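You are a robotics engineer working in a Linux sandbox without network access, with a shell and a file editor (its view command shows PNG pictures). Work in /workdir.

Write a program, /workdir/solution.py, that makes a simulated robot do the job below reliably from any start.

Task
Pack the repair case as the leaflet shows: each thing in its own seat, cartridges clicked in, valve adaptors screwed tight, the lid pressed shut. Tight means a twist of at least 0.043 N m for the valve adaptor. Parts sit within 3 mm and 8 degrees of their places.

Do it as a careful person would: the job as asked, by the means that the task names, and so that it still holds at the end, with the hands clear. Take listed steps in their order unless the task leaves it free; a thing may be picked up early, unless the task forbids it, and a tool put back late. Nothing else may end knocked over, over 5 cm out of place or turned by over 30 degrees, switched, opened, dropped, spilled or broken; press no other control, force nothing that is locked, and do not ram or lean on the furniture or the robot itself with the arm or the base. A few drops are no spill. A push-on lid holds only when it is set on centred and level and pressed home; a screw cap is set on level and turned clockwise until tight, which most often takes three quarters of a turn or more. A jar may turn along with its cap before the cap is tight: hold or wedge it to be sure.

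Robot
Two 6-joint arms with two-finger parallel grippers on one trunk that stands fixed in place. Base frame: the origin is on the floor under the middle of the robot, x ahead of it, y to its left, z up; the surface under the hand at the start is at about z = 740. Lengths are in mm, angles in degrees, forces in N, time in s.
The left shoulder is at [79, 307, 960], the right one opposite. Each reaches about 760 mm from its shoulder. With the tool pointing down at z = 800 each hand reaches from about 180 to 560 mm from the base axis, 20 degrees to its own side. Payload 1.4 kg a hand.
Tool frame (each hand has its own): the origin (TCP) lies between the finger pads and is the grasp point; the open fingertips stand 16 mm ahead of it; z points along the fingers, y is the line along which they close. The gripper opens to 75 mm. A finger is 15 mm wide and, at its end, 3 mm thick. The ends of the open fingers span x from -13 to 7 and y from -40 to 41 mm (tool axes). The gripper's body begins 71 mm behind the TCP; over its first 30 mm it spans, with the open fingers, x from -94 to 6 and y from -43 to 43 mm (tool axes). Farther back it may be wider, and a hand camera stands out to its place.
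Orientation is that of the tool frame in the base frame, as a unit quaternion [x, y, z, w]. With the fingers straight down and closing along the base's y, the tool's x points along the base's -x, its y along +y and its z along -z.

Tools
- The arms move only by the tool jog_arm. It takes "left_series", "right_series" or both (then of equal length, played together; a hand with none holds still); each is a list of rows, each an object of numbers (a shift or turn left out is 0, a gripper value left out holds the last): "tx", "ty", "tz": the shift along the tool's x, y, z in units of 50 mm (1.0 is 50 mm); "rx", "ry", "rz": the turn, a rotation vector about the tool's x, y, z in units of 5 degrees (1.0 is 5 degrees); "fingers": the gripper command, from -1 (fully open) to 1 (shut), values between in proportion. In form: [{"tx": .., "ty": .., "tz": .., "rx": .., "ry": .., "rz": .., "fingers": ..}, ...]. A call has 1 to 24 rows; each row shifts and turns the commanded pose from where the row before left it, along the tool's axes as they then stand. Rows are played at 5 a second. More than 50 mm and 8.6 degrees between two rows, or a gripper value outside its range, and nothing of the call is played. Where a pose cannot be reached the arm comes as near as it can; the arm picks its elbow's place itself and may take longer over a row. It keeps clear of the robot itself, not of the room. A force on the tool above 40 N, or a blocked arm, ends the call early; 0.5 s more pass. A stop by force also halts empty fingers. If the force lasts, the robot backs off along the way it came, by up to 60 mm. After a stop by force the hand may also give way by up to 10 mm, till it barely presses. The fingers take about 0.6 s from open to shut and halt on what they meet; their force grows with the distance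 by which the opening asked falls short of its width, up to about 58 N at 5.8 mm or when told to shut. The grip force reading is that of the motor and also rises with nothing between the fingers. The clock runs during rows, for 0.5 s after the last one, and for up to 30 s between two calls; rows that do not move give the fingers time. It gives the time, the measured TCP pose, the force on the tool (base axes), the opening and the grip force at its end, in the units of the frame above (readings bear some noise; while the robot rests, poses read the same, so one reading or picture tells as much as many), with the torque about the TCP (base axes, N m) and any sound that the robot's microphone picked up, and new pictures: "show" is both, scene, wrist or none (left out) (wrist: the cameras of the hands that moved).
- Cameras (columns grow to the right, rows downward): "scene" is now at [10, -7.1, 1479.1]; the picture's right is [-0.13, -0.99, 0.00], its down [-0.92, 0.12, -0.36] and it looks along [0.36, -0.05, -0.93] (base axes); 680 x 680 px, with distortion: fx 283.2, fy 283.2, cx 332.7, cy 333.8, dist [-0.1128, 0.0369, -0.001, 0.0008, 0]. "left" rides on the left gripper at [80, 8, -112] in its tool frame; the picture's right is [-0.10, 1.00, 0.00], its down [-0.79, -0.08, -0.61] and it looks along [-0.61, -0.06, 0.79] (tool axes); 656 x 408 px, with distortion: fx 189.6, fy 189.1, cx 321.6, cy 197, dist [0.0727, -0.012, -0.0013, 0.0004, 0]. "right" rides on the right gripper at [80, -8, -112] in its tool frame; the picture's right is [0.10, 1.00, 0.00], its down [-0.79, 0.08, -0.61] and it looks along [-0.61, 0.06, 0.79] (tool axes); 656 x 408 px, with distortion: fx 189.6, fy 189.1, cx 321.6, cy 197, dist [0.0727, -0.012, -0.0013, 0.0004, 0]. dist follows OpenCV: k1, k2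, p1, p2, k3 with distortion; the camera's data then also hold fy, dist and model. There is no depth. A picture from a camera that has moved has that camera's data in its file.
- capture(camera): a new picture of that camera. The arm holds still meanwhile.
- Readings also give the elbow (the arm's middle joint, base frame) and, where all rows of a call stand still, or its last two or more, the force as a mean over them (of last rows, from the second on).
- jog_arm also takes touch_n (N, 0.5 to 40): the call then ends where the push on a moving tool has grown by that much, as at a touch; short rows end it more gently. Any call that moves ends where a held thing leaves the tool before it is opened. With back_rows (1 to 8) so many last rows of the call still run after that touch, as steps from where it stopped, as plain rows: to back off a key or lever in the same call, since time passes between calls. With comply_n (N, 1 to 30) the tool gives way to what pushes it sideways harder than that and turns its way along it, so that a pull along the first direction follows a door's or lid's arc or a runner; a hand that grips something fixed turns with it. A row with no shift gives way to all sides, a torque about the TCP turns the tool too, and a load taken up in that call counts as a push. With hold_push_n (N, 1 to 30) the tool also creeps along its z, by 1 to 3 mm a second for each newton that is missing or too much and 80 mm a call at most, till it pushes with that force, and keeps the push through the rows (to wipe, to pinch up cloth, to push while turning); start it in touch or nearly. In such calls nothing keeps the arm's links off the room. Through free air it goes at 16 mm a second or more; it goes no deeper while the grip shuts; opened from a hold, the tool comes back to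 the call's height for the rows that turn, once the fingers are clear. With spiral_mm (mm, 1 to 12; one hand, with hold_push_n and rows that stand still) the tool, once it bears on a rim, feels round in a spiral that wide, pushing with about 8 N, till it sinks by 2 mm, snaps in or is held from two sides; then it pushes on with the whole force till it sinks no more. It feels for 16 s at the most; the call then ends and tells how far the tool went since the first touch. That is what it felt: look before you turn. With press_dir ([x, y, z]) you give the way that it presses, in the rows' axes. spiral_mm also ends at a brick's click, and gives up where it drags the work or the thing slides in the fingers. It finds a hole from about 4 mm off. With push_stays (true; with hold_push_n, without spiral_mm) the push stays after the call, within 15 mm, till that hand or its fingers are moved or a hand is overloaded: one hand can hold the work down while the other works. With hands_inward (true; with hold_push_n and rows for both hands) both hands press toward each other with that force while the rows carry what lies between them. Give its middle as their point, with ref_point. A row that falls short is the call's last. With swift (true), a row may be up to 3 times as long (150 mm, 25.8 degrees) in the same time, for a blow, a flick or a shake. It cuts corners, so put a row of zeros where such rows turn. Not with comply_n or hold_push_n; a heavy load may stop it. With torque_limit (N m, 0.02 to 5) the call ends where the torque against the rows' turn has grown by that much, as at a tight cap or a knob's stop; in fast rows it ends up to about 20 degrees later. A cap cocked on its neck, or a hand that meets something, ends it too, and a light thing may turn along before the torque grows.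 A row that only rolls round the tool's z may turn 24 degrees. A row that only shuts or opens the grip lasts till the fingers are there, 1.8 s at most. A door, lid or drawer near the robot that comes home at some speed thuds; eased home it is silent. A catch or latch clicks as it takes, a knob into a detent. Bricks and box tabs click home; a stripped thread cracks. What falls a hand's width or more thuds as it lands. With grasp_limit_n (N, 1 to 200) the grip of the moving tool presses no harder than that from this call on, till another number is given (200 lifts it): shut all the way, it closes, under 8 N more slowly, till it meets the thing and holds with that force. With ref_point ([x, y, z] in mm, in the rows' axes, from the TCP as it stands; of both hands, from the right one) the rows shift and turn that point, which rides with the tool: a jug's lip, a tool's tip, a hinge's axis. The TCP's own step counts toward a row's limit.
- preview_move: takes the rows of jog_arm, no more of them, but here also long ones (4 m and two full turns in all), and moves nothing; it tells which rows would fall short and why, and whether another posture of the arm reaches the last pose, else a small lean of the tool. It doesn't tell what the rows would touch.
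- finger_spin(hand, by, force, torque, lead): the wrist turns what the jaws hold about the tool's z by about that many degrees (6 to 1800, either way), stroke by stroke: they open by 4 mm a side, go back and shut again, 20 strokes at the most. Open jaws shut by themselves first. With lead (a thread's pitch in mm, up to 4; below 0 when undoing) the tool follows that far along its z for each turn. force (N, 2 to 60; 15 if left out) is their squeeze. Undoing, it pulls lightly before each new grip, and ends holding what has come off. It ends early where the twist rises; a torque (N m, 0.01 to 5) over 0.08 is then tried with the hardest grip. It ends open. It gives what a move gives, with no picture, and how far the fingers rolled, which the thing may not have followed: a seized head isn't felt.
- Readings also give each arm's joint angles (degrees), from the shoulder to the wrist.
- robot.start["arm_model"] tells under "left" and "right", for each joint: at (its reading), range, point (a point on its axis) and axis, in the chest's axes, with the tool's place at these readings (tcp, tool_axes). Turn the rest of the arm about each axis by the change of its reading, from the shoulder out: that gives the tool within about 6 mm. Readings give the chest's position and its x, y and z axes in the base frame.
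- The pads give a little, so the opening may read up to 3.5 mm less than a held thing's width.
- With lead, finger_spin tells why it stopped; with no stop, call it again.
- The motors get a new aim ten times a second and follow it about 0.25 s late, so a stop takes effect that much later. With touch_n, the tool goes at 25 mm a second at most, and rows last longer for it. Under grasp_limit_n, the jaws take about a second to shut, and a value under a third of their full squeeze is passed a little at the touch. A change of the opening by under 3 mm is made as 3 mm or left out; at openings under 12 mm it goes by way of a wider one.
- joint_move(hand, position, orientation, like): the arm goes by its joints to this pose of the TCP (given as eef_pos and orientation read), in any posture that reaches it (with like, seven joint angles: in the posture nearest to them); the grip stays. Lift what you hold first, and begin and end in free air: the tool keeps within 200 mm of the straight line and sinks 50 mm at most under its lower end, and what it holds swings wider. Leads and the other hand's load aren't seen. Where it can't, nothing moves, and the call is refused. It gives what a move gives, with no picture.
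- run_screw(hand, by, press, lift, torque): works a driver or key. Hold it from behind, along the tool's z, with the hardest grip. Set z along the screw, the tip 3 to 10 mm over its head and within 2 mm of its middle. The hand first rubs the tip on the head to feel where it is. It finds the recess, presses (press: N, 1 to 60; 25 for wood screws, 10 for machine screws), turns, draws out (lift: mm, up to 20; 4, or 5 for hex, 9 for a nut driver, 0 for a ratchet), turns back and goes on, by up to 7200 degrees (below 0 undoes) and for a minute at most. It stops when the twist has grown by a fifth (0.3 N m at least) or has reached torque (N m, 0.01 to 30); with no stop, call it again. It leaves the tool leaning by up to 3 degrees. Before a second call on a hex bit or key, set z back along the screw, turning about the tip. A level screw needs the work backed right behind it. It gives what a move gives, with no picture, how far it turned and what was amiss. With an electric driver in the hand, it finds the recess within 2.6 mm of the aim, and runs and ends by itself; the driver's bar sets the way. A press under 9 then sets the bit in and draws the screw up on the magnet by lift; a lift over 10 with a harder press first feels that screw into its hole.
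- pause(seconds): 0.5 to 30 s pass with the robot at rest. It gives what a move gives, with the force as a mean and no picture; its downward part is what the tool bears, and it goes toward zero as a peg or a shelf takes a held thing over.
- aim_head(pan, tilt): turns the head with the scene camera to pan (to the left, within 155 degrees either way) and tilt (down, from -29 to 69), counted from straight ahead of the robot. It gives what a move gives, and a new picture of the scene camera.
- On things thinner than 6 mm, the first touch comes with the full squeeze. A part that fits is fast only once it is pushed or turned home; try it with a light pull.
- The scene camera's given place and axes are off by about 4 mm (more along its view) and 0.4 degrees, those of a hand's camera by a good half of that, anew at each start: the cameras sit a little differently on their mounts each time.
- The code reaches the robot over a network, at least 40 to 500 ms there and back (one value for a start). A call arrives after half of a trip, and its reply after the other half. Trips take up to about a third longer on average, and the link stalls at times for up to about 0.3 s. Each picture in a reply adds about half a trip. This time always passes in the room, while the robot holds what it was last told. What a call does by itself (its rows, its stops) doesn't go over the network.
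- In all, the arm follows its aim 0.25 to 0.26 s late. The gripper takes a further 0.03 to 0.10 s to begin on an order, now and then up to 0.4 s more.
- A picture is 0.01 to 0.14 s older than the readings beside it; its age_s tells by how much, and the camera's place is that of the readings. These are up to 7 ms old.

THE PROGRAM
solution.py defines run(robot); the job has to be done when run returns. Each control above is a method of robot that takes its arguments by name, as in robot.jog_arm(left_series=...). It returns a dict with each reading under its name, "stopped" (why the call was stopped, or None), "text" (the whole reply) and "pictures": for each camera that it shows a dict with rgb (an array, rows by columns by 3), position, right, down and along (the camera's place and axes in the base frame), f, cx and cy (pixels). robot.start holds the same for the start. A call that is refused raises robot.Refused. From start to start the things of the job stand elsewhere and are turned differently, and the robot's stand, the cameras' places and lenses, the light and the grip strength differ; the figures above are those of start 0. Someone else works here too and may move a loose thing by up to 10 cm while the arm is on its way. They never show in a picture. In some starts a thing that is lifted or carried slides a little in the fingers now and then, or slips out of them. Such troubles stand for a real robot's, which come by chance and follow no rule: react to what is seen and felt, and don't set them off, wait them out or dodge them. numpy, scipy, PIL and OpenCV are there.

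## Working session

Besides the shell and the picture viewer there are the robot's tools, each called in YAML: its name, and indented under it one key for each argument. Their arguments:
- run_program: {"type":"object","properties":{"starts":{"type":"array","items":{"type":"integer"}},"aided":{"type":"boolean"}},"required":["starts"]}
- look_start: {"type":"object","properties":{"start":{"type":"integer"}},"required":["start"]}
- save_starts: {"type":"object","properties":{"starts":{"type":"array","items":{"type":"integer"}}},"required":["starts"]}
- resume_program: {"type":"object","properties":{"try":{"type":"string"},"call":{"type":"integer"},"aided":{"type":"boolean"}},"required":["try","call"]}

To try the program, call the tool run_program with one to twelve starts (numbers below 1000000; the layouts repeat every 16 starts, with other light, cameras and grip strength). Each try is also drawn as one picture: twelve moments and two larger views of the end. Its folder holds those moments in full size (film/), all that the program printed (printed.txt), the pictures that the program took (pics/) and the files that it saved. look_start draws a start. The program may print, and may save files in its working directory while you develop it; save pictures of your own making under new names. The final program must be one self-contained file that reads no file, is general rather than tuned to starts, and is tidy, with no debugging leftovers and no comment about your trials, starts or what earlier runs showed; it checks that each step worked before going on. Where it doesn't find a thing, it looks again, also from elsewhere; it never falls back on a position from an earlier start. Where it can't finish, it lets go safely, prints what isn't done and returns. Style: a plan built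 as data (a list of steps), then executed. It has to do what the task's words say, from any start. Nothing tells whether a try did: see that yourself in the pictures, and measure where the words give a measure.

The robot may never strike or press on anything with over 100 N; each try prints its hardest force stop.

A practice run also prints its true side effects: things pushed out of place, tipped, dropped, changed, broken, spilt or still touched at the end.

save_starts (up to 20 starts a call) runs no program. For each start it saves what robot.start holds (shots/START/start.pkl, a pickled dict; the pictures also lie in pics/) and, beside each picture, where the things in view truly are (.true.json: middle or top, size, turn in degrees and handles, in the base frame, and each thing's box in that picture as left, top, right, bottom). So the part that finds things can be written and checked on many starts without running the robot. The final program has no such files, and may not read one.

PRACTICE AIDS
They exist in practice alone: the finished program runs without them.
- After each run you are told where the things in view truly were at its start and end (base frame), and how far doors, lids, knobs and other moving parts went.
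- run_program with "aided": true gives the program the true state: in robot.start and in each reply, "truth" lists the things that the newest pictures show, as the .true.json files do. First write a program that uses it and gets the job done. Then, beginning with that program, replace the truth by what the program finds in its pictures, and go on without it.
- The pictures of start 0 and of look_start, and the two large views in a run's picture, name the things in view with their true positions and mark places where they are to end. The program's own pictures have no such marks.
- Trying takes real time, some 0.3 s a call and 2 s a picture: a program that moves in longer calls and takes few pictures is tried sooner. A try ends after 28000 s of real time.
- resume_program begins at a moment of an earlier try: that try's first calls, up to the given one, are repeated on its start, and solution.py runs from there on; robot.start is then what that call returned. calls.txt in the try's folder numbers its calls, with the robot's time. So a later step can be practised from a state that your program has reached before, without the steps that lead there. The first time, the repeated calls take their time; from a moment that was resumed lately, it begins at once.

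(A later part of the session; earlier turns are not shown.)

```bash
cd /workdir; cat src/a_head.py src/c_kin.py src/h_arm.py
```

```text
"""Pack the touring repair case as its leaflet shows.

The head camera finds the things on the bench. A hand camera then measures each thing, and the
case, by matching a drawing of it to the picture. The joints are steered one by one against their
friction. Lengths are in mm, angles in degrees, and a pose is a 4 x 4 matrix.
"""
import itertools
import math
from dataclasses import dataclass, field

import cv2
import numpy as np
from scipy.optimize import least_squares
from scipy.spatial.transform import Rotation

BENCH_Z = 740.0


class Trouble(Exception):
    """A step did not go as it should."""


# ---------------------------------------------------------------- poses

def pose(place=(0, 0, 0), turn=None):
    result = np.zeros(np.shape(place)[:-1] + (4, 4)) + np.eye(4)
    result[..., :3, 3] = place
    if turn is not None:
        result[..., :3, :3] = turn
    return result


def shift(x=0.0, y=0.0, z=0.0):
    return pose(np.stack(np.broadcast_arrays(x, y, z), -1))


def turn_in_plane(angle, i, j):
    result = np.zeros(np.shape(angle) + (4, 4)) + np.eye(4)
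    c, s = np.cos(np.radians(angle)), np.sin(np.radians(angle))
    result[..., i, i], result[..., i, j], result[..., j, i], result[..., j, j] = c, -s, s, c
    return result


def turn_x(angle):
    return turn_in_plane(angle, 1, 2)


def turn_y(angle):
    return turn_in_plane(angle, 2, 0)


def turn_z(angle):
    return turn_in_plane(angle, 0, 1)


def inverse(frame):
    return np.linalg.inv(frame)


def carry(frame, points):
    """Points in the frame's parent; a stack of frames takes a list of points."""
    turned = np.asarray(points, float) @ np.swapaxes(frame[..., :3, :3], -1, -2)
    return turned + (frame[:3, 3] if frame.ndim == 2 else frame[..., None, :3, 3])


def from_six(six):
    """The pose of a shift and a rotation vector."""
    return pose(six[:3], cv2.Rodrigues(np.radians(np.asarray(six[3:6], float)))[0])


def to_six(frame):
    turn = Rotation.from_matrix(frame[..., :3, :3]).as_rotvec()
    return np.concatenate([frame[..., :3, 3], np.degrees(turn)], -1)


def between(first, second, share):
    """The pose at a share of the straight way from one pose to another."""
    return first @ from_six(to_six(inverse(first) @ second) * share)


def angle_of(y, x):
    return np.degrees(np.arctan2(y, x))


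def yaw_of(frame, axis=0):
    return angle_of(frame[..., 1, axis], frame[..., 0, axis])


def lean_of(frame):
    """How far the z axis stands from upright."""
    return np.degrees(np.arccos(np.clip(frame[..., 2, 2], -1, 1)))


def wrapped(angle, period=360.0):
    return (angle + period / 2) % period - period / 2


def norm(vectors):
    return np.linalg.norm(vectors, axis=-1)


# ---------------------------------------------------------------- the arms' build

SIGNS = {"left": -1, "right": 1}
JOINT_RANGE = np.array([[-148, -88, 16, -88, 2, -118], [173, 118, 175, 88, 178, 118]], float)
UPPER_ARM, FOREARM, WRIST_LINK = 264.0, (-60.0, 0.0, 245.0), 74.0
TCP_FROM_WRIST = np.array([44.0, 0.0, 166.3])
DOWN = turn_y(180)


def arm_base(side):
    return np.array([60.0, -300.0 * SIGNS[side], 960.0])


def elbow_pose(side, joints):
    turned = pose(arm_base(side)) @ turn_z(SIGNS[side] * joints[..., 0])
    return turned @ shift(20) @ turn_y(joints[..., 1]) @ shift(z=UPPER_ARM)


def tool_pose(side, joints):
    sign = SIGNS[side]
    wrist = elbow_pose(side, joints) @ turn_y(joints[..., 2]) @ pose(FOREARM) @ turn_y(joints[..., 3])
    hand = shift(z=WRIST_LINK) @ turn_x(sign * (joints[..., 4] - 90)) @ turn_z(sign * joints[..., 5])
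    return wrist @ hand @ pose(TCP_FROM_WRIST)


def joints_for(side, tool):
    """The joint angles for tool poses. A pose that is too far off gets a straight elbow."""
    sign = SIGNS[side]
    x, y, z = np.moveaxis((tool @ pose(-TCP_FROM_WRIST))[..., :3, 3] - arm_base(side), -1, 0)
    heading = angle_of(y, x)
    seen = turn_z(-heading) @ tool
    pitch = angle_of(seen[..., 0, 2], seen[..., 2, 2]) % 360
    swing = -np.degrees(np.arcsin(np.clip(seen[..., 1, 2], -1, 1)))
    roll = yaw_of(turn_x(-swing) @ turn_y(-pitch) @ seen)
    out = np.hypot(x, y) - 20 - WRIST_LINK * np.sin(np.radians(pitch))
    up = z - WRIST_LINK * np.cos(np.radians(pitch))
    forearm = norm(FOREARM)
    bend = np.arccos(np.clip((out ** 2 + up ** 2 - UPPER_ARM ** 2 - forearm ** 2) / (2 * UPPER_ARM * forearm), -1, 1))
    shoulder = angle_of(out, up) - angle_of(forearm * np.sin(bend), UPPER_ARM + forearm * np.cos(bend))
    elbow = np.degrees(bend) - angle_of(FOREARM[0], FOREARM[2])
    return np.stack([sign * heading, shoulder, elbow, pitch - shoulder - elbow, 90 + sign * swing, sign * roll], -1)


def joint_room(joints):
    """How far the nearest joint is from an end of its range."""
    return np.minimum(joints - JOINT_RANGE[0], JOINT_RANGE[1] - joints).min(-1)


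def leverage(side, joints, point=(0, 0, 0)):
    """How a point of the tool shifts, and how the tool turns, for a degree of each joint: a 6 x 6 matrix."""
    here, nudged = (tool_pose(side, angles) @ pose(point) for angles in (joints, joints + 0.01 * np.eye(6)))
    return np.hstack([nudged[:, :3, 3] - here[:3, 3], to_six(nudged @ inverse(here))[:, 3:]]).T / 0.01


def read_joints(side, reply):
    """The joint readings, with their rounding undone by the places of the tool and the elbow."""
    def places(angles):
        return np.concatenate([tool_pose(side, angles)[..., :3, 3], elbow_pose(side, angles)[..., :3, 3]], -1)

    joints = np.delete(np.array(reply[side + "_joint angles"], float), 2)
    slope = (places(joints + 0.01 * np.eye(6)) - places(joints)).T / 0.01
    miss = np.concatenate([reply[side + "_eef_pos"], reply[side + "_elbow"]]) - places(joints)
    weighted = slope.T * [100, 100, 100, 9, 9, 0]
    return joints + np.linalg.solve(weighted @ slope + 800 * np.eye(6), weighted @ miss)


# ---------------------------------------------------------------- the arms

FINGER = loft([(z, back, front, 0.3, thick) for z, back, front, thick in (
    (15, -5.3, 2, 1.1), (12.5, -7.2, 6.8, 2), (3.9, -15.2, 5.5, 4.8), (-9, -24, 5, 7.2),
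    (-26, -35, 6, 12.8), (-46, -50, 6, 21.6), (-59, -59, 7, 24))], (50, 50, 50), 8)
PALM = joined([box((-94, 12), (-64, 64), (-104, -57), BLACK, 12), box((-80, -6), (-36, 36), (-190, -104), BLACK, 12)])
FULL_OPENING = 75.0
PINCH = np.array([-1.0, 0.0, 7.5])
SHOULDER, ROLL = 1, 5
SHOULDER_ALONE = np.eye(6)[SHOULDER]
TRAIL = {1: np.array([0.5, 1.4, 0.7, 0.85, 0.85, 0.83]), -1: np.array([0.5, 2.1, 1.08, 0.98, 0.8, 0.83])}
TRAIL_GROWTH = {1: 0.9, -1: 2.4}
ROW_GRAIN = np.array([0.1, 0.1, 0.1, 0.01, 0.01, 0.01])
FIRM_PUSH = 7.0
KICK_GAIN = np.array([1.5, 1.5, 1.5, 2.7, 2.8, 2.6])
USUAL_PLAY = np.array([0.25, 0.0, 0.0, 0.2, 0.2, 0.1])
STIFFNESS = np.array([80.0, 80.0, 80.0, 10.0, 10.0, 10.0])


def fingers_mesh(opening):
    one = FINGER.moved(shift(y=opening / 2))
    return joined([one, one.moved(np.diag([1.0, -1, 1, 1]))])


class Arm:
    """One arm. `joints` are its true angles as far as they are known; `motors` are the readings it was told to reach."""

    def __init__(self, robot, side):
        self.robot, self.side = robot, side
        self.offsets, self.slack, self.play = np.zeros(6), np.zeros(6), USUAL_PLAY
        self.chest, self.frame, self.local_frames = np.eye(4), np.eye(4), []
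        self.load, self.parked = None, False
        self.readings = read_joints(side, robot.start)
        self.lose_step()
        self.mount = inverse(tool_pose(side, self.readings)) @ Picture(robot.start["pictures"][side]).camera
        self.note(robot.start)

    @property
    def joints(self):
        return self.readings + self.slack + self.offsets

    @property
    def tool(self):
        return self.tool_at(self.joints)

    @property
    def tip_height(self):
        return lowest(self.tool, finger_spots(self.opening))

    def tool_at(self, joints):
        return self.frame @ tool_pose(self.side, joints)

    def solve(self, tools):
        return joints_for(self.side, inverse(self.frame) @ tools)

    def correct(self, change):
        """Take in that the hand, hereabouts, truly is elsewhere by a change of pose."""
        self.frame = change @ self.frame
        self.local_frames.insert(0, (self.tool[:2, 3], self.frame))

    def recall_frame(self, place):
        """Use the correction that was last made near a place, if there is one."""
        self.frame = next((frame for spot, frame in self.local_frames if norm(spot - place[:2]) < 110), self.chest)

    def note(self, reply):
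        readings = read_joints(self.side, reply)
        self.slack = np.clip(self.slack + self.readings - readings, -self.play / 2, self.play / 2)
        self.readings, self.opening, self.reply = readings, reply[self.side + "_width"], reply
        if self.load and any(sound in str(reply.get("heard")) for sound in ("snap", "click")):
            self.load.thing.seat = self.load.catch
        return reply

    def call(self, control, **arguments):
        try:
            return self.note(getattr(self.robot, control)(**arguments))
        except self.robot.Refused as refusal:
            raise Trouble(f"the robot refused {control}: {refusal}") from refusal

    def lose_step(self):
        self.motors, self.aim, self.in_step = self.readings, tool_pose(self.side, self.readings), False

    def regain_step(self):
        """Give the motors a known aim again. The hand has to be in free air."""
        if not self.in_step:
            angles = np.clip(self.readings, JOINT_RANGE[0] + 1, JOINT_RANGE[1] - 1)
            aim = tool_pose(self.side, angles)
            self.call("joint_move", hand=self.side, position=aim[:3, 3].tolist(), like=np.insert(angles, 2, 0).tolist(),
                      orientation=Rotation.from_matrix(aim[:3, :3]).as_quat().tolist())
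            self.motors, self.aim, self.in_step = angles, aim, True

    def jog(self, rows, **options):
        reply = self.call("jog_arm", **{self.side + "_series": rows}, **options)
        if reply["stopped"] or any(words in reply["text"] for words in ("out of reach", "would meet")):
            self.lose_step()
            return False
        return True

    def send(self, aims, moving=True, **options):
        """Take the aim of the moving joints through true angles, one set a row. Tells whether all were played.

        The aim also bears the weight of what is held. The robot rounds each row, so the rows are rounded here.
        """
        aims = np.where(moving, np.clip(np.asarray(aims) - self.offsets, *JOINT_RANGE), self.motors)
        self.motors, rows = aims[-1], []
        if self.load:
            aims = aims + [self.bend(angles + self.offsets, self.load.foot, [0, 0, self.load.thing.kind.weight]) for angles in aims]
        for target in tool_pose(self.side, aims):
            whole = to_six(inverse(self.aim) @ target)
            for left in range(math.ceil(max(norm(whole[:3]) / 48, norm(whole[3:]) / 8.3, 0.1)), 0, -1):
                step = np.rint(to_six(inverse(self.aim) @ target) / left / ROW_GRAIN) * ROW_GRAIN
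                rows.append(dict(zip(("tx", "ty", "tz", "rx", "ry", "rz"), (step / [50, 50, 50, 5, 5, 5]).tolist())))
                self.aim = self.aim @ from_six(step)
        return all(self.jog(rows[first:first + 24], **options) for first in range(0, len(rows), 24))

    def relax(self):
        """Stop pushing down on whatever is touched."""
        rest = self.joints - self.slack
        self.send([rest - 0.55 * self.friction(rest, -np.ones(6)) * SHOULDER_ALONE] * 2 + [rest])

    def friction(self, joints, ways):
        """How far the aim has to run ahead of joints that move the given ways. The shoulder's friction grows with the reach."""
        reach = norm((tool_pose(self.side, joints) @ [-44, 0, -120, 1])[..., :2] - arm_base(self.side)[:2]) / 440 - 1
        return np.where(ways > 0, *(TRAIL[way] + np.multiply.outer(reach, TRAIL_GROWTH[way] * SHOULDER_ALONE) for way in (1, -1)))

    def bend(self, joints, point, force):
        """How far the aim has to lie beyond the joints for a point of the tool to push with a force, in the base frame's axes."""
        return leverage(self.side, joints, point)[:3].T @ force * np.degrees(1) ** 2 / 1000 / STIFFNESS

    def follow(self, path, firmly=False, bearing=None, **options):
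        """Move the joints along a path with the aim ahead by their friction, then let the aim rest on its end.

        On the way it may bear on something, with a point and a force. Firmly, the shoulder ends with a push on what is in the way.
        """
        path = np.asarray(path)
        steps = np.diff(np.vstack([self.joints, path]), axis=0)
        ways = np.sign(steps) * (np.abs(steps) > 0.004)
        ends = path + ways * self.play / 2
        aims = ends + ways * self.friction(path, ways) + (np.array([self.bend(joints, *bearing) for joints in path]) if bearing else 0)
        push = SHOULDER_ALONE * self.bend(path[-1], PINCH, [0, 0, -FIRM_PUSH])
        last = aims[-1] + np.outer([0.5, 1, 1, 1] if firmly else [0, 0], push)
        return self.send([*aims, *last, ends[-1]], ways.any(0) | bool(bearing) | (firmly * SHOULDER_ALONE > 0), **options)

    def glide(self, goal, pace=4.0, **options):
        """Move the tool straight to a pose, by about `pace` mm a row."""
        start = self.tool
        whole = to_six(inverse(start) @ goal)
        count = max(5, math.ceil(max(norm(whole[:3]), 4 * norm(whole[3:])) / pace))
        shares = np.linspace(0, 1, count + 1)[1:]
        return self.follow(self.solve(np.array([between(start, goal, share * (1.6 - 0.6 * share)) for share in shares])), **options)

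    def nudge(self, change, extra):
        """Turn some joints by a little, each with a short kick that frees it from its friction. Tells which have stuck."""
        ways, before = np.sign(change), self.readings
        wanted = np.abs(change + self.slack + ways * self.play / 2)
        kick = self.friction(before, ways) + 0.2 + extra + np.minimum(KICK_GAIN * wanted, wanted + 1.6)
        self.send(before + self.offsets + ways * [kick, wanted], ways != 0)
        return ways * (self.readings - before) < 0.3 * wanted * np.abs(ways)

    def change_to(self, point, goal, yaw=None):
        """The turns of the shoulder and the wrist that bring a point of the tool to a place, and the tool to a heading."""
        change, count = np.zeros(6), 3 if yaw is None else 4
        used, wanted = [SHOULDER, 3, 4, ROLL][:count], [0, 1, 2, 5][:count]
        for _ in range(3):
            tool = self.tool_at(self.joints + change)
            miss = np.append(goal - carry(tool, point), wrapped((yaw or 0) - yaw_of(tool, 1)))[:count]
            slope = leverage(self.side, self.joints + change, point)[np.ix_(wanted, used)]
            change[used] += np.linalg.solve(slope.T @ slope + 0.02 * np.eye(count), slope.T @ miss)
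        return change

    def trim(self, point, goal, yaw=None, aside=0.4, high=np.inf, tries=6):
        """Set the wrist so that the shoulder alone would take a point of the tool to a place; the shoulder
        follows if the point is farther than `high` from it. Returns how far aside it was aimed at first."""
        levers, misses, extra = norm(leverage(self.side, self.joints, point)[:3].T), [], np.zeros(6)
        margins = np.array([np.inf, high / levers[SHOULDER], np.inf, aside / levers[3], aside / levers[4], 0.25 * aside + 0.1])
        for _ in range(tries):
            change = self.change_to(point, goal, yaw)
            misses.append(norm((change * np.maximum(levers, 1))[3:]))
            change = np.clip(change, -3, 3) * (np.abs(change) > margins)
            if not (change.any() and self.in_step):
                break
            extra = np.where(self.nudge(change, extra), extra + 0.25, extra / 2)
        return misses[0]

    def sink(self, point, gap, depth=0.0, firmly=False):
        """Lower a point of the tool by `gap` with the shoulder alone, then straight on by `depth`."""
        slope = leverage(self.side, self.joints, point)
        first, second = SHOULDER_ALONE * -gap / slope[2, SHOULDER], np.zeros(6)
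        second[[SHOULDER, 3, 4]] = np.linalg.solve(slope[:3, [SHOULDER, 3, 4]], [0, 0, -depth])
        second *= np.abs(second) > 0.15
        shares = np.linspace(0, 1, 5)[1:, None]
        return self.follow(self.joints + np.vstack([first * shares] + [first + second * shares] * bool(depth)), firmly)

    def wrist_turns(self, joints, point, way):
        """The turns of the wrist alone that move a point of the tool sideways, and how far it rises with them."""
        slope = leverage(self.side, joints, point)[:, 3:]
        turns = np.linalg.solve(slope[[0, 1, 5]], [*way[:2], 0])
        return np.array([0, 0, 0, *turns]), slope[2] @ turns

    def shove(self, point, way):
        """Move a point of the tool sideways with the wrist alone, which gives way to what it meets."""
        return self.follow(self.joints + np.outer(np.linspace(0.2, 1, 5), self.wrist_turns(self.joints, point, way)[0]))

    def raised(self, tool, gap):
        """The pose from which the shoulder alone lowers the tool by `gap`, to the given pose."""
        joints = self.solve(tool)
        return self.tool_at(joints + SHOULDER_ALONE * gap / leverage(self.side, joints)[2, SHOULDER])

    def touch_down(self, point, gap):
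        """Lower a point of the tool till the hand rests on something, about `gap` below. Tells whether it does."""
        for stroke in (max(gap, 1), 1, 1):
            before = carry(self.tool, point)[2]
            self.sink(point, stroke, firmly=True)
            if before - carry(self.tool, point)[2] < stroke + 4:
                self.relax()
                return True
        return False

    def press(self, point, force, rows=4):
        """Push down with a point of the tool and let off again."""
        bend = self.bend(self.joints, point, [0, 0, -force])
        self.send(self.joints - self.slack + np.outer(np.minimum(np.arange(1, rows + 3) / rows, 1), bend))
        if self.in_step:
            start = self.joints - self.slack
            self.send([start + bend / 2, start, start])

    def open_to(self, opening):
        if abs(opening - self.opening) > 2:
            self.jog([{"fingers": float(np.clip(1 - 2 * opening / FULL_OPENING, -1, 1))}])

    def shut(self, force):
        self.jog([{"fingers": 1.0}] + [{"tx": 0.0}] * 3, grasp_limit_n=force)

    def look(self, with_fingers=False):
        """A picture from the hand's camera, with the hand itself blanked out."""
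        self.jog([{"tx": 0.0}], show="wrist")
        picture = Picture(self.reply["pictures"][self.side])
        picture.camera = self.tool @ self.mount
        parts = [PALM] if with_fingers else [PALM, fingers_mesh(self.opening)]
        return picture.without([part.moved(self.tool) for part in parts], 1)
```

```bash
cd /workdir; cat src/i_room.py src/k_grasp.py src/k_reach.py
```

```text
# ---------------------------------------------------------------- room to move

MAP_CORNER, MAP_SHAPE = np.array([-100, -1000]), (2000, 1200)
DECK = box((-100, 162), (-440, 440), (BENCH_Z, 855), BLACK, 40)
CAMERA_BOX = box((-15, 15), (-22, 22), (-23, 1), BLACK, 10).moved(shift(80, 0, -112) @ turn_y(-37.6))


def spots_on(mesh, spacing):
    """Points that cover a mesh about evenly."""
    points = np.concatenate([mesh.corners(), mesh.quads.mean(1), ((mesh.quads + np.roll(mesh.quads, 1, 1)) / 2).reshape(-1, 3)])
    return points[np.unique(np.rint(points / spacing), axis=0, return_index=True)[1]]


BODY_SPOTS = spots_on(joined([box((-94, 8), (-48, 48), (-101, -69), BLACK, 12), box((-86, -2), (-60, 60), (-190, -101), BLACK, 12),
                              box((8, 70), (-12, 12), (-112, -102), BLACK, 12), CAMERA_BOX]), 20)
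FINGER_SPOTS = np.vstack([spots_on(FINGER.only(FINGER.quads[..., 2].min(1) > 0), 2.5), spots_on(FINGER, 10)]) + [0, 0, 1]


def finger_spots(opening):
    one = carry(shift(y=np.asarray(opening) / 2), FINGER_SPOTS)
    return np.concatenate([one, one * [1, -1, 1]], -2)


def lowest(frame, points):
    """How high the lowest of some points is over the bench."""
    return carry(frame, points)[..., 2].min(-1) - BENCH_Z


def on_map(image, points):
    """A map's values under points of the base frame."""
    columns, rows = np.moveaxis(np.clip(points[..., :2] - MAP_CORNER + 0.5, 0, np.array(MAP_SHAPE[::-1]) - 1).astype(int), -1, 0)
    return image[rows, columns]


class Terrain:
    """How high things stand over the bench, widened by a small and by a large margin."""

    def __init__(self, fixtures, meshes):
        heights = fixtures.copy()
        for mesh in meshes:
            stamp(heights, mesh, MAP_CORNER, base=BENCH_Z)
        self.tight, self.loose = (cv2.dilate(heights, np.ones((size, size), np.uint8)) for size in (3, 25))

    def room(self, points, tight=False):
        """The least height of each set of points over what is under them."""
        return (points[..., 2] - BENCH_Z - on_map(self.tight if tight else self.loose, points)).min(-1)


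def paced(side, corners, pace):
    """Joint angles through the given ones, spaced for about `pace` mm a row."""
    tools = tool_pose(side, corners)
    lengths = np.maximum(norm(np.diff(tools[:, :3, 3], axis=0)), 4 * np.abs(np.diff(corners, axis=0)).max(1)) + 1e-6
    marks = np.concatenate([[0], np.cumsum(lengths)])
    shares = np.linspace(0, 1, 4 + math.ceil(marks[-1] / pace))[1:]
    eased = shares - np.sin(2 * np.pi * shares) / (2 * np.pi) * min(0.7, 0.2 + 4 / len(shares))
    return np.column_stack([np.interp(eased * marks[-1], marks, angles) for angles in corners.T])


def route(arm, goal, spots, terrain, margin=22.0):
    """Joint angles up, across and down to a tool pose, as low as is safe, or None."""
    start = arm.tool
    for level in np.arange(min(start[2, 3], goal[2, 3]), 1120, 12):
        rise, fall = (shift(z=np.linspace(0, max(level - end[2, 3], 0), 8)) @ end for end in (start, goal))
        across = arm.tool_at(np.linspace(arm.solve(rise[-1]), arm.solve(fall[-1]), 48))
        across[:, 2, 3] = np.linspace(rise[-1, 2, 3], fall[-1, 2, 3], 48)
        joints = np.clip(arm.solve(np.concatenate([rise, across, fall[::-1]])), JOINT_RANGE[0] + 2, JOINT_RANGE[1] - 2)
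        if terrain.room(carry(arm.tool_at(joints[7:-7]), spots)).min() > margin:
            return joints
    return None


def parking(side):
    return shift(170, -520 * SIGNS[side], 1010) @ turn_z(-50 * SIGNS[side]) @ DOWN


# ---------------------------------------------------------------- choosing grasps

TILT_STEP = 7.5
RELAY_COST = 6.0
HOVER = 42.0
LINE_OF_SIGHT = np.array([-0.56, 0, 0.83])


def grasps_of(kind):
    """Tool poses in a thing's frame, in rows of growing tilt, and what each costs."""
    steps = 18 if kind.topples else 7
    along, side = np.array(kind.holds).T[..., None]
    tilt = TILT_STEP * np.arange(-steps, steps + 1)
    grasps = shift(along) @ turn_z(side) @ turn_y(-tilt) @ DOWN @ pose(-PINCH)
    tips = carry(grasps, FINGER_SPOTS)[..., 2].min(-1)
    height = np.where(np.abs(tilt) < 55, kind.tips - tips, kind.tips + 5)
    return shift(z=height) @ grasps, np.abs(along) / 12 + 2 * (side == 90) + 0 * tilt


def grounded(tools, opening, ledge):
    """Tool poses raised or lowered till the fingertips touch the bench, or a ledge over it."""
    return shift(z=ledge - lowest(tools, finger_spots(opening))) @ tools


def skimming(tools, opening, terrain):
    """Tool poses raised or lowered till the fingers, open and closing, just clear the case's floor and what stands on it."""
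    room = [terrain.room(carry(tools, finger_spots(opening - less)), True) for less in (0, 6, 12)]
    return shift(z=1 - np.min([*room, lowest(tools, finger_spots(opening)) - FLOOR], axis=0)) @ tools


def leaning(kind, corner, lengthwise, crosswise):
    """A thing's pose, in its own frame, when it is tipped up about a corner of its underside."""
    pivot = pose(corner * kind.size / 2)
    return pivot @ turn_y(corner[0] * lengthwise) @ turn_x(-corner[1] * crosswise) @ inverse(pivot)


def rated(arm, tools, opening, terrain, leeway=0.0):
    """How awkward tool poses are for an arm, for rough and for fine work: infinite where it does not get there or meets something.

    A stretched arm trembles, and a camera that looks from the side does not tell how far off a thing is.
    """
    cost = np.full((2, *tools.shape[:-2]), np.inf)
    fit = (tools[..., 2, 2] < -0.6) & (np.abs(tools[..., 2, 1]) < 0.2)
    slack = np.minimum(*(joint_room(arm.solve(shift(z=z) @ tools[fit])) for z in (0, HOVER))) + leeway
    fit[fit], slack = slack > 3.5, slack[slack > 3.5]
    body, elbow = terrain.room(carry(tools[fit], BODY_SPOTS)) + leeway, arm.solve(tools[fit])[:, 2]
    opening = np.broadcast_to(opening, fit.shape)[fit]
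    snug, wide = (terrain.room(carry(tools[fit], finger_spots(opening + more)), tight=True) + 0.5 for more in (0, 8))
    rough = lean_of(tools[fit] @ DOWN) / 12 + 16 / slack + 25 / np.maximum(body, 2) + 1.5 * (wide < 0) - np.minimum(snug, 0)
    rough = np.where((body > 2) & (snug > -1.5 - 3 * leeway), rough + (np.maximum(52 - elbow, 0) / 12) ** 2, np.inf)
    slant = np.degrees(np.arccos(np.minimum(-tools[fit][:, 2, :3] @ LINE_OF_SIGHT, 1)))
    cost[:, fit] = rough, rough + (np.maximum(62 - elbow, 0) / 6) ** 2 + (np.maximum(slant - 45, 0) / 6) ** 2
    return cost


def seat_costs(arm, kind, place, grasps, terrain, leeway=0.0):
    """How awkward it is to hold a thing in its seat, for each of its spins."""
    tools = place @ turn_z(np.reshape(kind.spins, (-1,) + (1,) * (grasps.ndim - 2))) @ grasps
    lean = lean_of(tools @ DOWN)
    cost = rated(arm, tools, kind.width_for(grasps) + 5, terrain, leeway)[1] + (lean / 14) ** 2
    return np.where((kind is ADAPTOR) & (lean > 1 + 2 * leeway), np.inf, cost)


def seating_costs(arms, kind, place, terrain):
    """How awkward each grasp is for each arm at a seat."""
    return np.array([seat_costs(arm, kind, place, grasps_of(kind)[0], terrain).min(0) for arm in arms])


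@dataclass
class Move:
    """Where an arm takes a thing and, unless it goes straight to its seat, where the tool sets it down and how it then rests."""
    cost: float
    arm: Arm
    take: np.ndarray
    leave: np.ndarray = None
    rest: np.ndarray = None


def plan_move(arms, thing, place, seating, terrain, rests, shunned=(), aside=False):
    """The next move on the cheapest way of a thing to its seat, by way of free places if need be or if it is to go aside."""
    kind = thing.kind
    grasps, grasp_cost = grasps_of(kind)
    spins, widths = turn_z(np.reshape(kind.spins, (-1, 1, 1))), kind.width_for(grasps)

    def table(arm, rest):
        tools = grounded(rest @ spins @ grasps, kind.width, kind.ledge)
        cost = grasp_cost
        if thing.astray and rest is thing.pose:
            tools = skimming(tools, widths + 12, terrain)
            hold = lowest(thing.pose, kind.centre[None]) - lowest(tools, FINGER_SPOTS)
            cost = cost + (np.maximum(6 - hold, 0) / 2) ** 2
        cost = cost + rated(arm, tools, widths + 12, terrain)
        for other, tool in shunned:
            apart = to_six(inverse(tool) @ tools.reshape(-1, 4, 4)).reshape(*cost.shape[1:], 6)
            cost += 7 * (other is arm) * (norm(apart[..., :3]) < 30) * (norm(apart[..., 3:]) < 25)
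        return cost.min(1), cost.argmin(1)

    def tables(rest):
        return map(np.array, zip(*(table(arm, rest) for arm in arms)))

    onward = np.stack([np.full_like(seating, np.inf), seating], 1)
    taking, take_spins = tables(thing.pose)
    if rests and (aside or (taking + onward).min() > seating.min() + RELAY_COST + 3):
        costs, rest_spins = map(np.array, zip(*map(tables, rests)))
        leans = np.arange(-2, 3) if kind is ADAPTOR else np.arange(-1, 2) if kind.topples else np.arange(1)
        tilts = np.clip(np.arange(costs.shape[-1])[:, None] + leans, 0, costs.shape[-1] - 1)
        detour = np.array([norm(rest[:2, 3] - thing.pose[:2, 3]) + norm(rest[:2, 3] - place[:2, 3]) for rest in rests]) / 400
        leaving = costs[:, :, 0][..., tilts] + 0.8 * np.abs(leans) + RELAY_COST + detour[:, None, None, None, None]
        for _ in range(3):
            by_way = leaving + (costs + onward).min((1, 2, 3, 4))[:, None, None, None, None]
            onward[:, 0] = by_way.min((0, 4))
    total = taking + onward + np.reshape([0, np.inf if aside else 0], (2, 1, 1))
    if np.isinf(total.min()):
        return None
    which, direct, hold, tilt = best = np.unravel_index(total.argmin(), total.shape)
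    move = Move(total[best], arms[which], thing.pose @ spins[take_spins[best], 0, 0] @ grasps[hold, tilt])
    if not direct:
        rest, lean = np.unravel_index(by_way[:, which, hold, tilt].argmin(), (len(rests), len(leans)))
        tilt, move.rest = tilts[tilt, lean], rests[rest]
        move.leave = move.rest @ spins[rest_spins[rest, which, 0, hold, tilt], 0, 0] @ grasps[hold, tilt]
    return move


# ---------------------------------------------------------------- bringing things within reach

CASE_SPOTS = spots_on(CASE_SHELL.only(CASE_SHELL.normals[:, 2] > 0.5), 16) - [0, 0, 8]
RIM_SPOTS = CASE_SPOTS[(np.abs(CASE_SPOTS[:, :2]) > np.subtract(CASE_HALF, 8)).any(1)]


def reaches(points):
    """How far points are from each arm's base."""
    return np.array([norm(points[..., :2] - arm_base(side)[:2]) for side in SIGNS])


def place_for_case(bench):
    """Where the case serves the arms best, counting what it takes to drag it there."""
    here = np.append(bench.case[:2, 3], yaw_of(bench.case))
    steps = np.vstack([np.zeros(3), np.mgrid[260:600:15, -360:361:15, -24:25:12].reshape(3, -1).T - here * [1, 1, 0]])
    x, y, yaw = np.moveaxis(here + np.linspace(0.2, 1, 5)[:, None, None] * steps, -1, 0)
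    ways = shift(x, y, BENCH_Z) @ turn_z(yaw)
    sound = cv2.erode(np.uint8(bench.firm & (bench.fixtures == 0)), disc(6))
    cost = np.where(on_map(sound, carry(ways[-1], RIM_SPOTS)).all(1), 5 + norm(steps * [1, 1, 2.5]) / 50, np.inf)
    cost[(on_map(bench.fixtures, carry(ways, RIM_SPOTS[::3])) > 0).any((0, 2))] = np.inf
    for thing in bench.loose():
        inside = np.abs(carry(inverse(ways), spots_on(thing.bulk, 60))[..., :2]) < np.add(CASE_HALF, 20)
        cost += inside.all(3).any((0, 2)) * (40 if thing.kind is LID else 4.5)
    cost[0] = 0
    for kind in KINDS.values():
        for thing, seat in zip(bench.loose(kind), kind.seats[::-1]):
            places = carry(ways[-1], seat[None, :3, 3])[:, 0]
            easy, leeway = {ADAPTOR: (450, 14), LID: (480, 35)}.get(kind, (450, 35))
            seating = (np.maximum(reaches(places) - easy, 0) / leeway) ** 2 + (np.maximum(245 - places[:, 0], 0) / 12) ** 2
            cost += (seating + np.minimum((np.maximum(reaches(thing.centre) - 470, 0) / 60) ** 2, RELAY_COST)[:, None]).min(0)
    return ways[-1, cost.argmin()]


def wall_grasps():
    """Tool poses in the case's frame that pinch its wall."""
    x, y = np.subtract(CASE_HALF, WALL_THICK / 2)
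    places = [shift(along, side * y) for side in (-1, 1) for along in range(-120, 121, 20)]
    places += [shift(side * x, along) @ turn_z(90) for side in (-1, 1) for along in range(-60, 61, 20)]
    tools = np.array([place @ turn_z(side) @ turn_y(tilt) @ DOWN @ pose(-PINCH)
                      for place in places for side in (0, 180) for tilt in range(-40, 41, 10)])
    return shift(z=FLOOR + 1.5 - carry(tools, FINGER_SPOTS)[..., 2].min(-1)) @ tools


def plan_drag(arms, bench, goal):
    """An arm, a grasp of the case's wall, and how far toward a goal they get the case."""
    grasps, terrain, bare = wall_grasps(), bench.terrain(), Terrain(bench.fixtures, [])
    for end in (between(bench.case, goal, share) for share in (1, 0.6, 0.3)):
        costs = np.array([rated(arm, bench.case @ grasps, 13, terrain)[0]
                          + sum(rated(arm, between(bench.case, end, share) @ grasps, 4, bare)[0] for share in (0.5, 1)) / 2
                          for arm in arms])
        if np.isfinite(costs).any():
            which, grasp = np.unravel_index(costs.argmin(), costs.shape)
            return arms[which], grasps[grasp], end
    raise Trouble("no hand can take hold of the case")


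@dataclass
class Pull:
    """A fingertip, the tool's pose with it on top of a thing, and the way that it then draws the thing."""
    cost: float
    arm: Arm
    tip: np.ndarray
    tool: np.ndarray
    way: np.ndarray

    def sweep(self, thing):
        """Points that the hand and the thing pass through."""
        points = np.vstack([carry(self.tool, BODY_SPOTS), carry(self.tool, finger_spots(FULL_OPENING)[::3]), spots_on(thing.bulk, 12)])
        return (points + np.linspace(0, 1, 8)[:, None, None] * self.way).reshape(-1, 3)


def plan_pull(arm, bench, thing):
    """The best way for an arm to draw a thing toward its easy reach with one fingertip, or None. What rolls is drawn lengthwise."""
    def awkward(way):
        end = thing.centre + way
        return max(norm((end - base)[:2]) - 450, 0) / 12 + max(260 - end[0], 0) / 6 + max(30 - on_map(room, spots + way).min(), 0) / 3

    def strains(tools):
        return strain(arm, tools, terrain) + np.where(terrain.room(carry(tools, finger_spots(FULL_OPENING)[::5]), True) > 0, 0, np.inf)

    size, base, spots, terrain = thing.kind.size, arm_base(arm.side), spots_on(thing.bulk, 12), bench.terrain(*bench.loose())
    room = cv2.distanceTransform(np.uint8((terrain.tight == 0) & bench.firm), cv2.DIST_L2, 3)
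    places = carry(thing.pose, np.unique(np.mgrid[-1:2, -1:2, :1].reshape(3, -1).T * 0.26 * size * (size > 90), axis=0) + thing.kind.middle)
    places[:, 2] = BENCH_Z + on_map(Terrain(0 * bench.fixtures, [thing.bulk]).tight, places)
    outward = angle_of(*(thing.centre - base)[1::-1])
    heading, tilt, roll = np.array(list(itertools.product(outward + np.arange(-180, 180, 12), range(0, 77, 4), (-90, 90)))).T
    tips = np.column_stack([0 * roll, np.sign(roll) * (FULL_OPENING / 2 + 2.8), 0 * roll + 11])
    turns = turn_z(heading) @ turn_y(-tilt) @ DOWN @ turn_z(roll)
    tips[:, 1] *= -np.sign(turns[:, 2, 1] * tips[:, 1] + 1e-9)
    tools = pose(places)[:, None] @ turns @ pose(-tips)
    cost, pulls, rolls = strains(tools), [], thing.lying or thing.kind is CARTRIDGE
    for angle, length in itertools.product(range(0, 360, 20), (50, 90, 130)):
        way = turn_z(yaw_of(thing.pose, 2 * thing.lying) + angle)[:3, 0] * length
        if awkward(way) < awkward(np.zeros(3)) - 2 and on_map(room, spots + np.multiply.outer([0.6, 1], way)[:, None]).all():
            skew = (norm((places - thing.centre)[:, :2]) - (places - thing.centre)[:, :2] @ way[:2] / length) / 12
            total = cost + skew[:, None] + awkward(way) + rolls * length * abs(math.sin(math.radians(angle)))
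            total[np.isfinite(total)] += strains(pose(way) @ tools[np.isfinite(total)]) / 2
            best = np.unravel_index(total.argmin(), total.shape)
            pull = Pull(total[best], arm, tips[best[1]], tools[best], way)
            pull.cost += 4.5 * sum(other is not thing for other in bench.in_the_way(pull.sweep(thing)))
            pulls.append(pull)
    return min((pull for pull in pulls if np.isfinite(pull.cost)), key=lambda pull: pull.cost, default=None)


def strain(arm, tools, terrain):
    """How awkward tool poses are with the fingers wide open, at any lean."""
    joints = arm.solve(tools)
    slack, cost = joint_room(joints), np.full(tools.shape[:-2], np.inf)
    fit = slack > 3
    body = terrain.room(carry(tools[fit], BODY_SPOTS))
    cost[fit] = np.where(body > 4, lean_of(tools[fit] @ DOWN) / 15 + 16 / slack[fit] + 25 / np.maximum(body, 4), np.inf)
    return cost


def stroke_steps(arm, tools, terrain):
    """For vertical tool poses all round, at growing headings, how many clockwise steps the arm can take from each."""
    fit = np.isfinite(rated(arm, tools, ADAPTOR.width + 9, terrain, 2.5)[0]) & (arm.solve(tools)[:, 2] > 32)
    fit &= joint_room(arm.solve(tools)) > 5
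    return np.cumprod([np.roll(fit, step) for step in range(len(tools))], axis=0).sum(0) - 1
```

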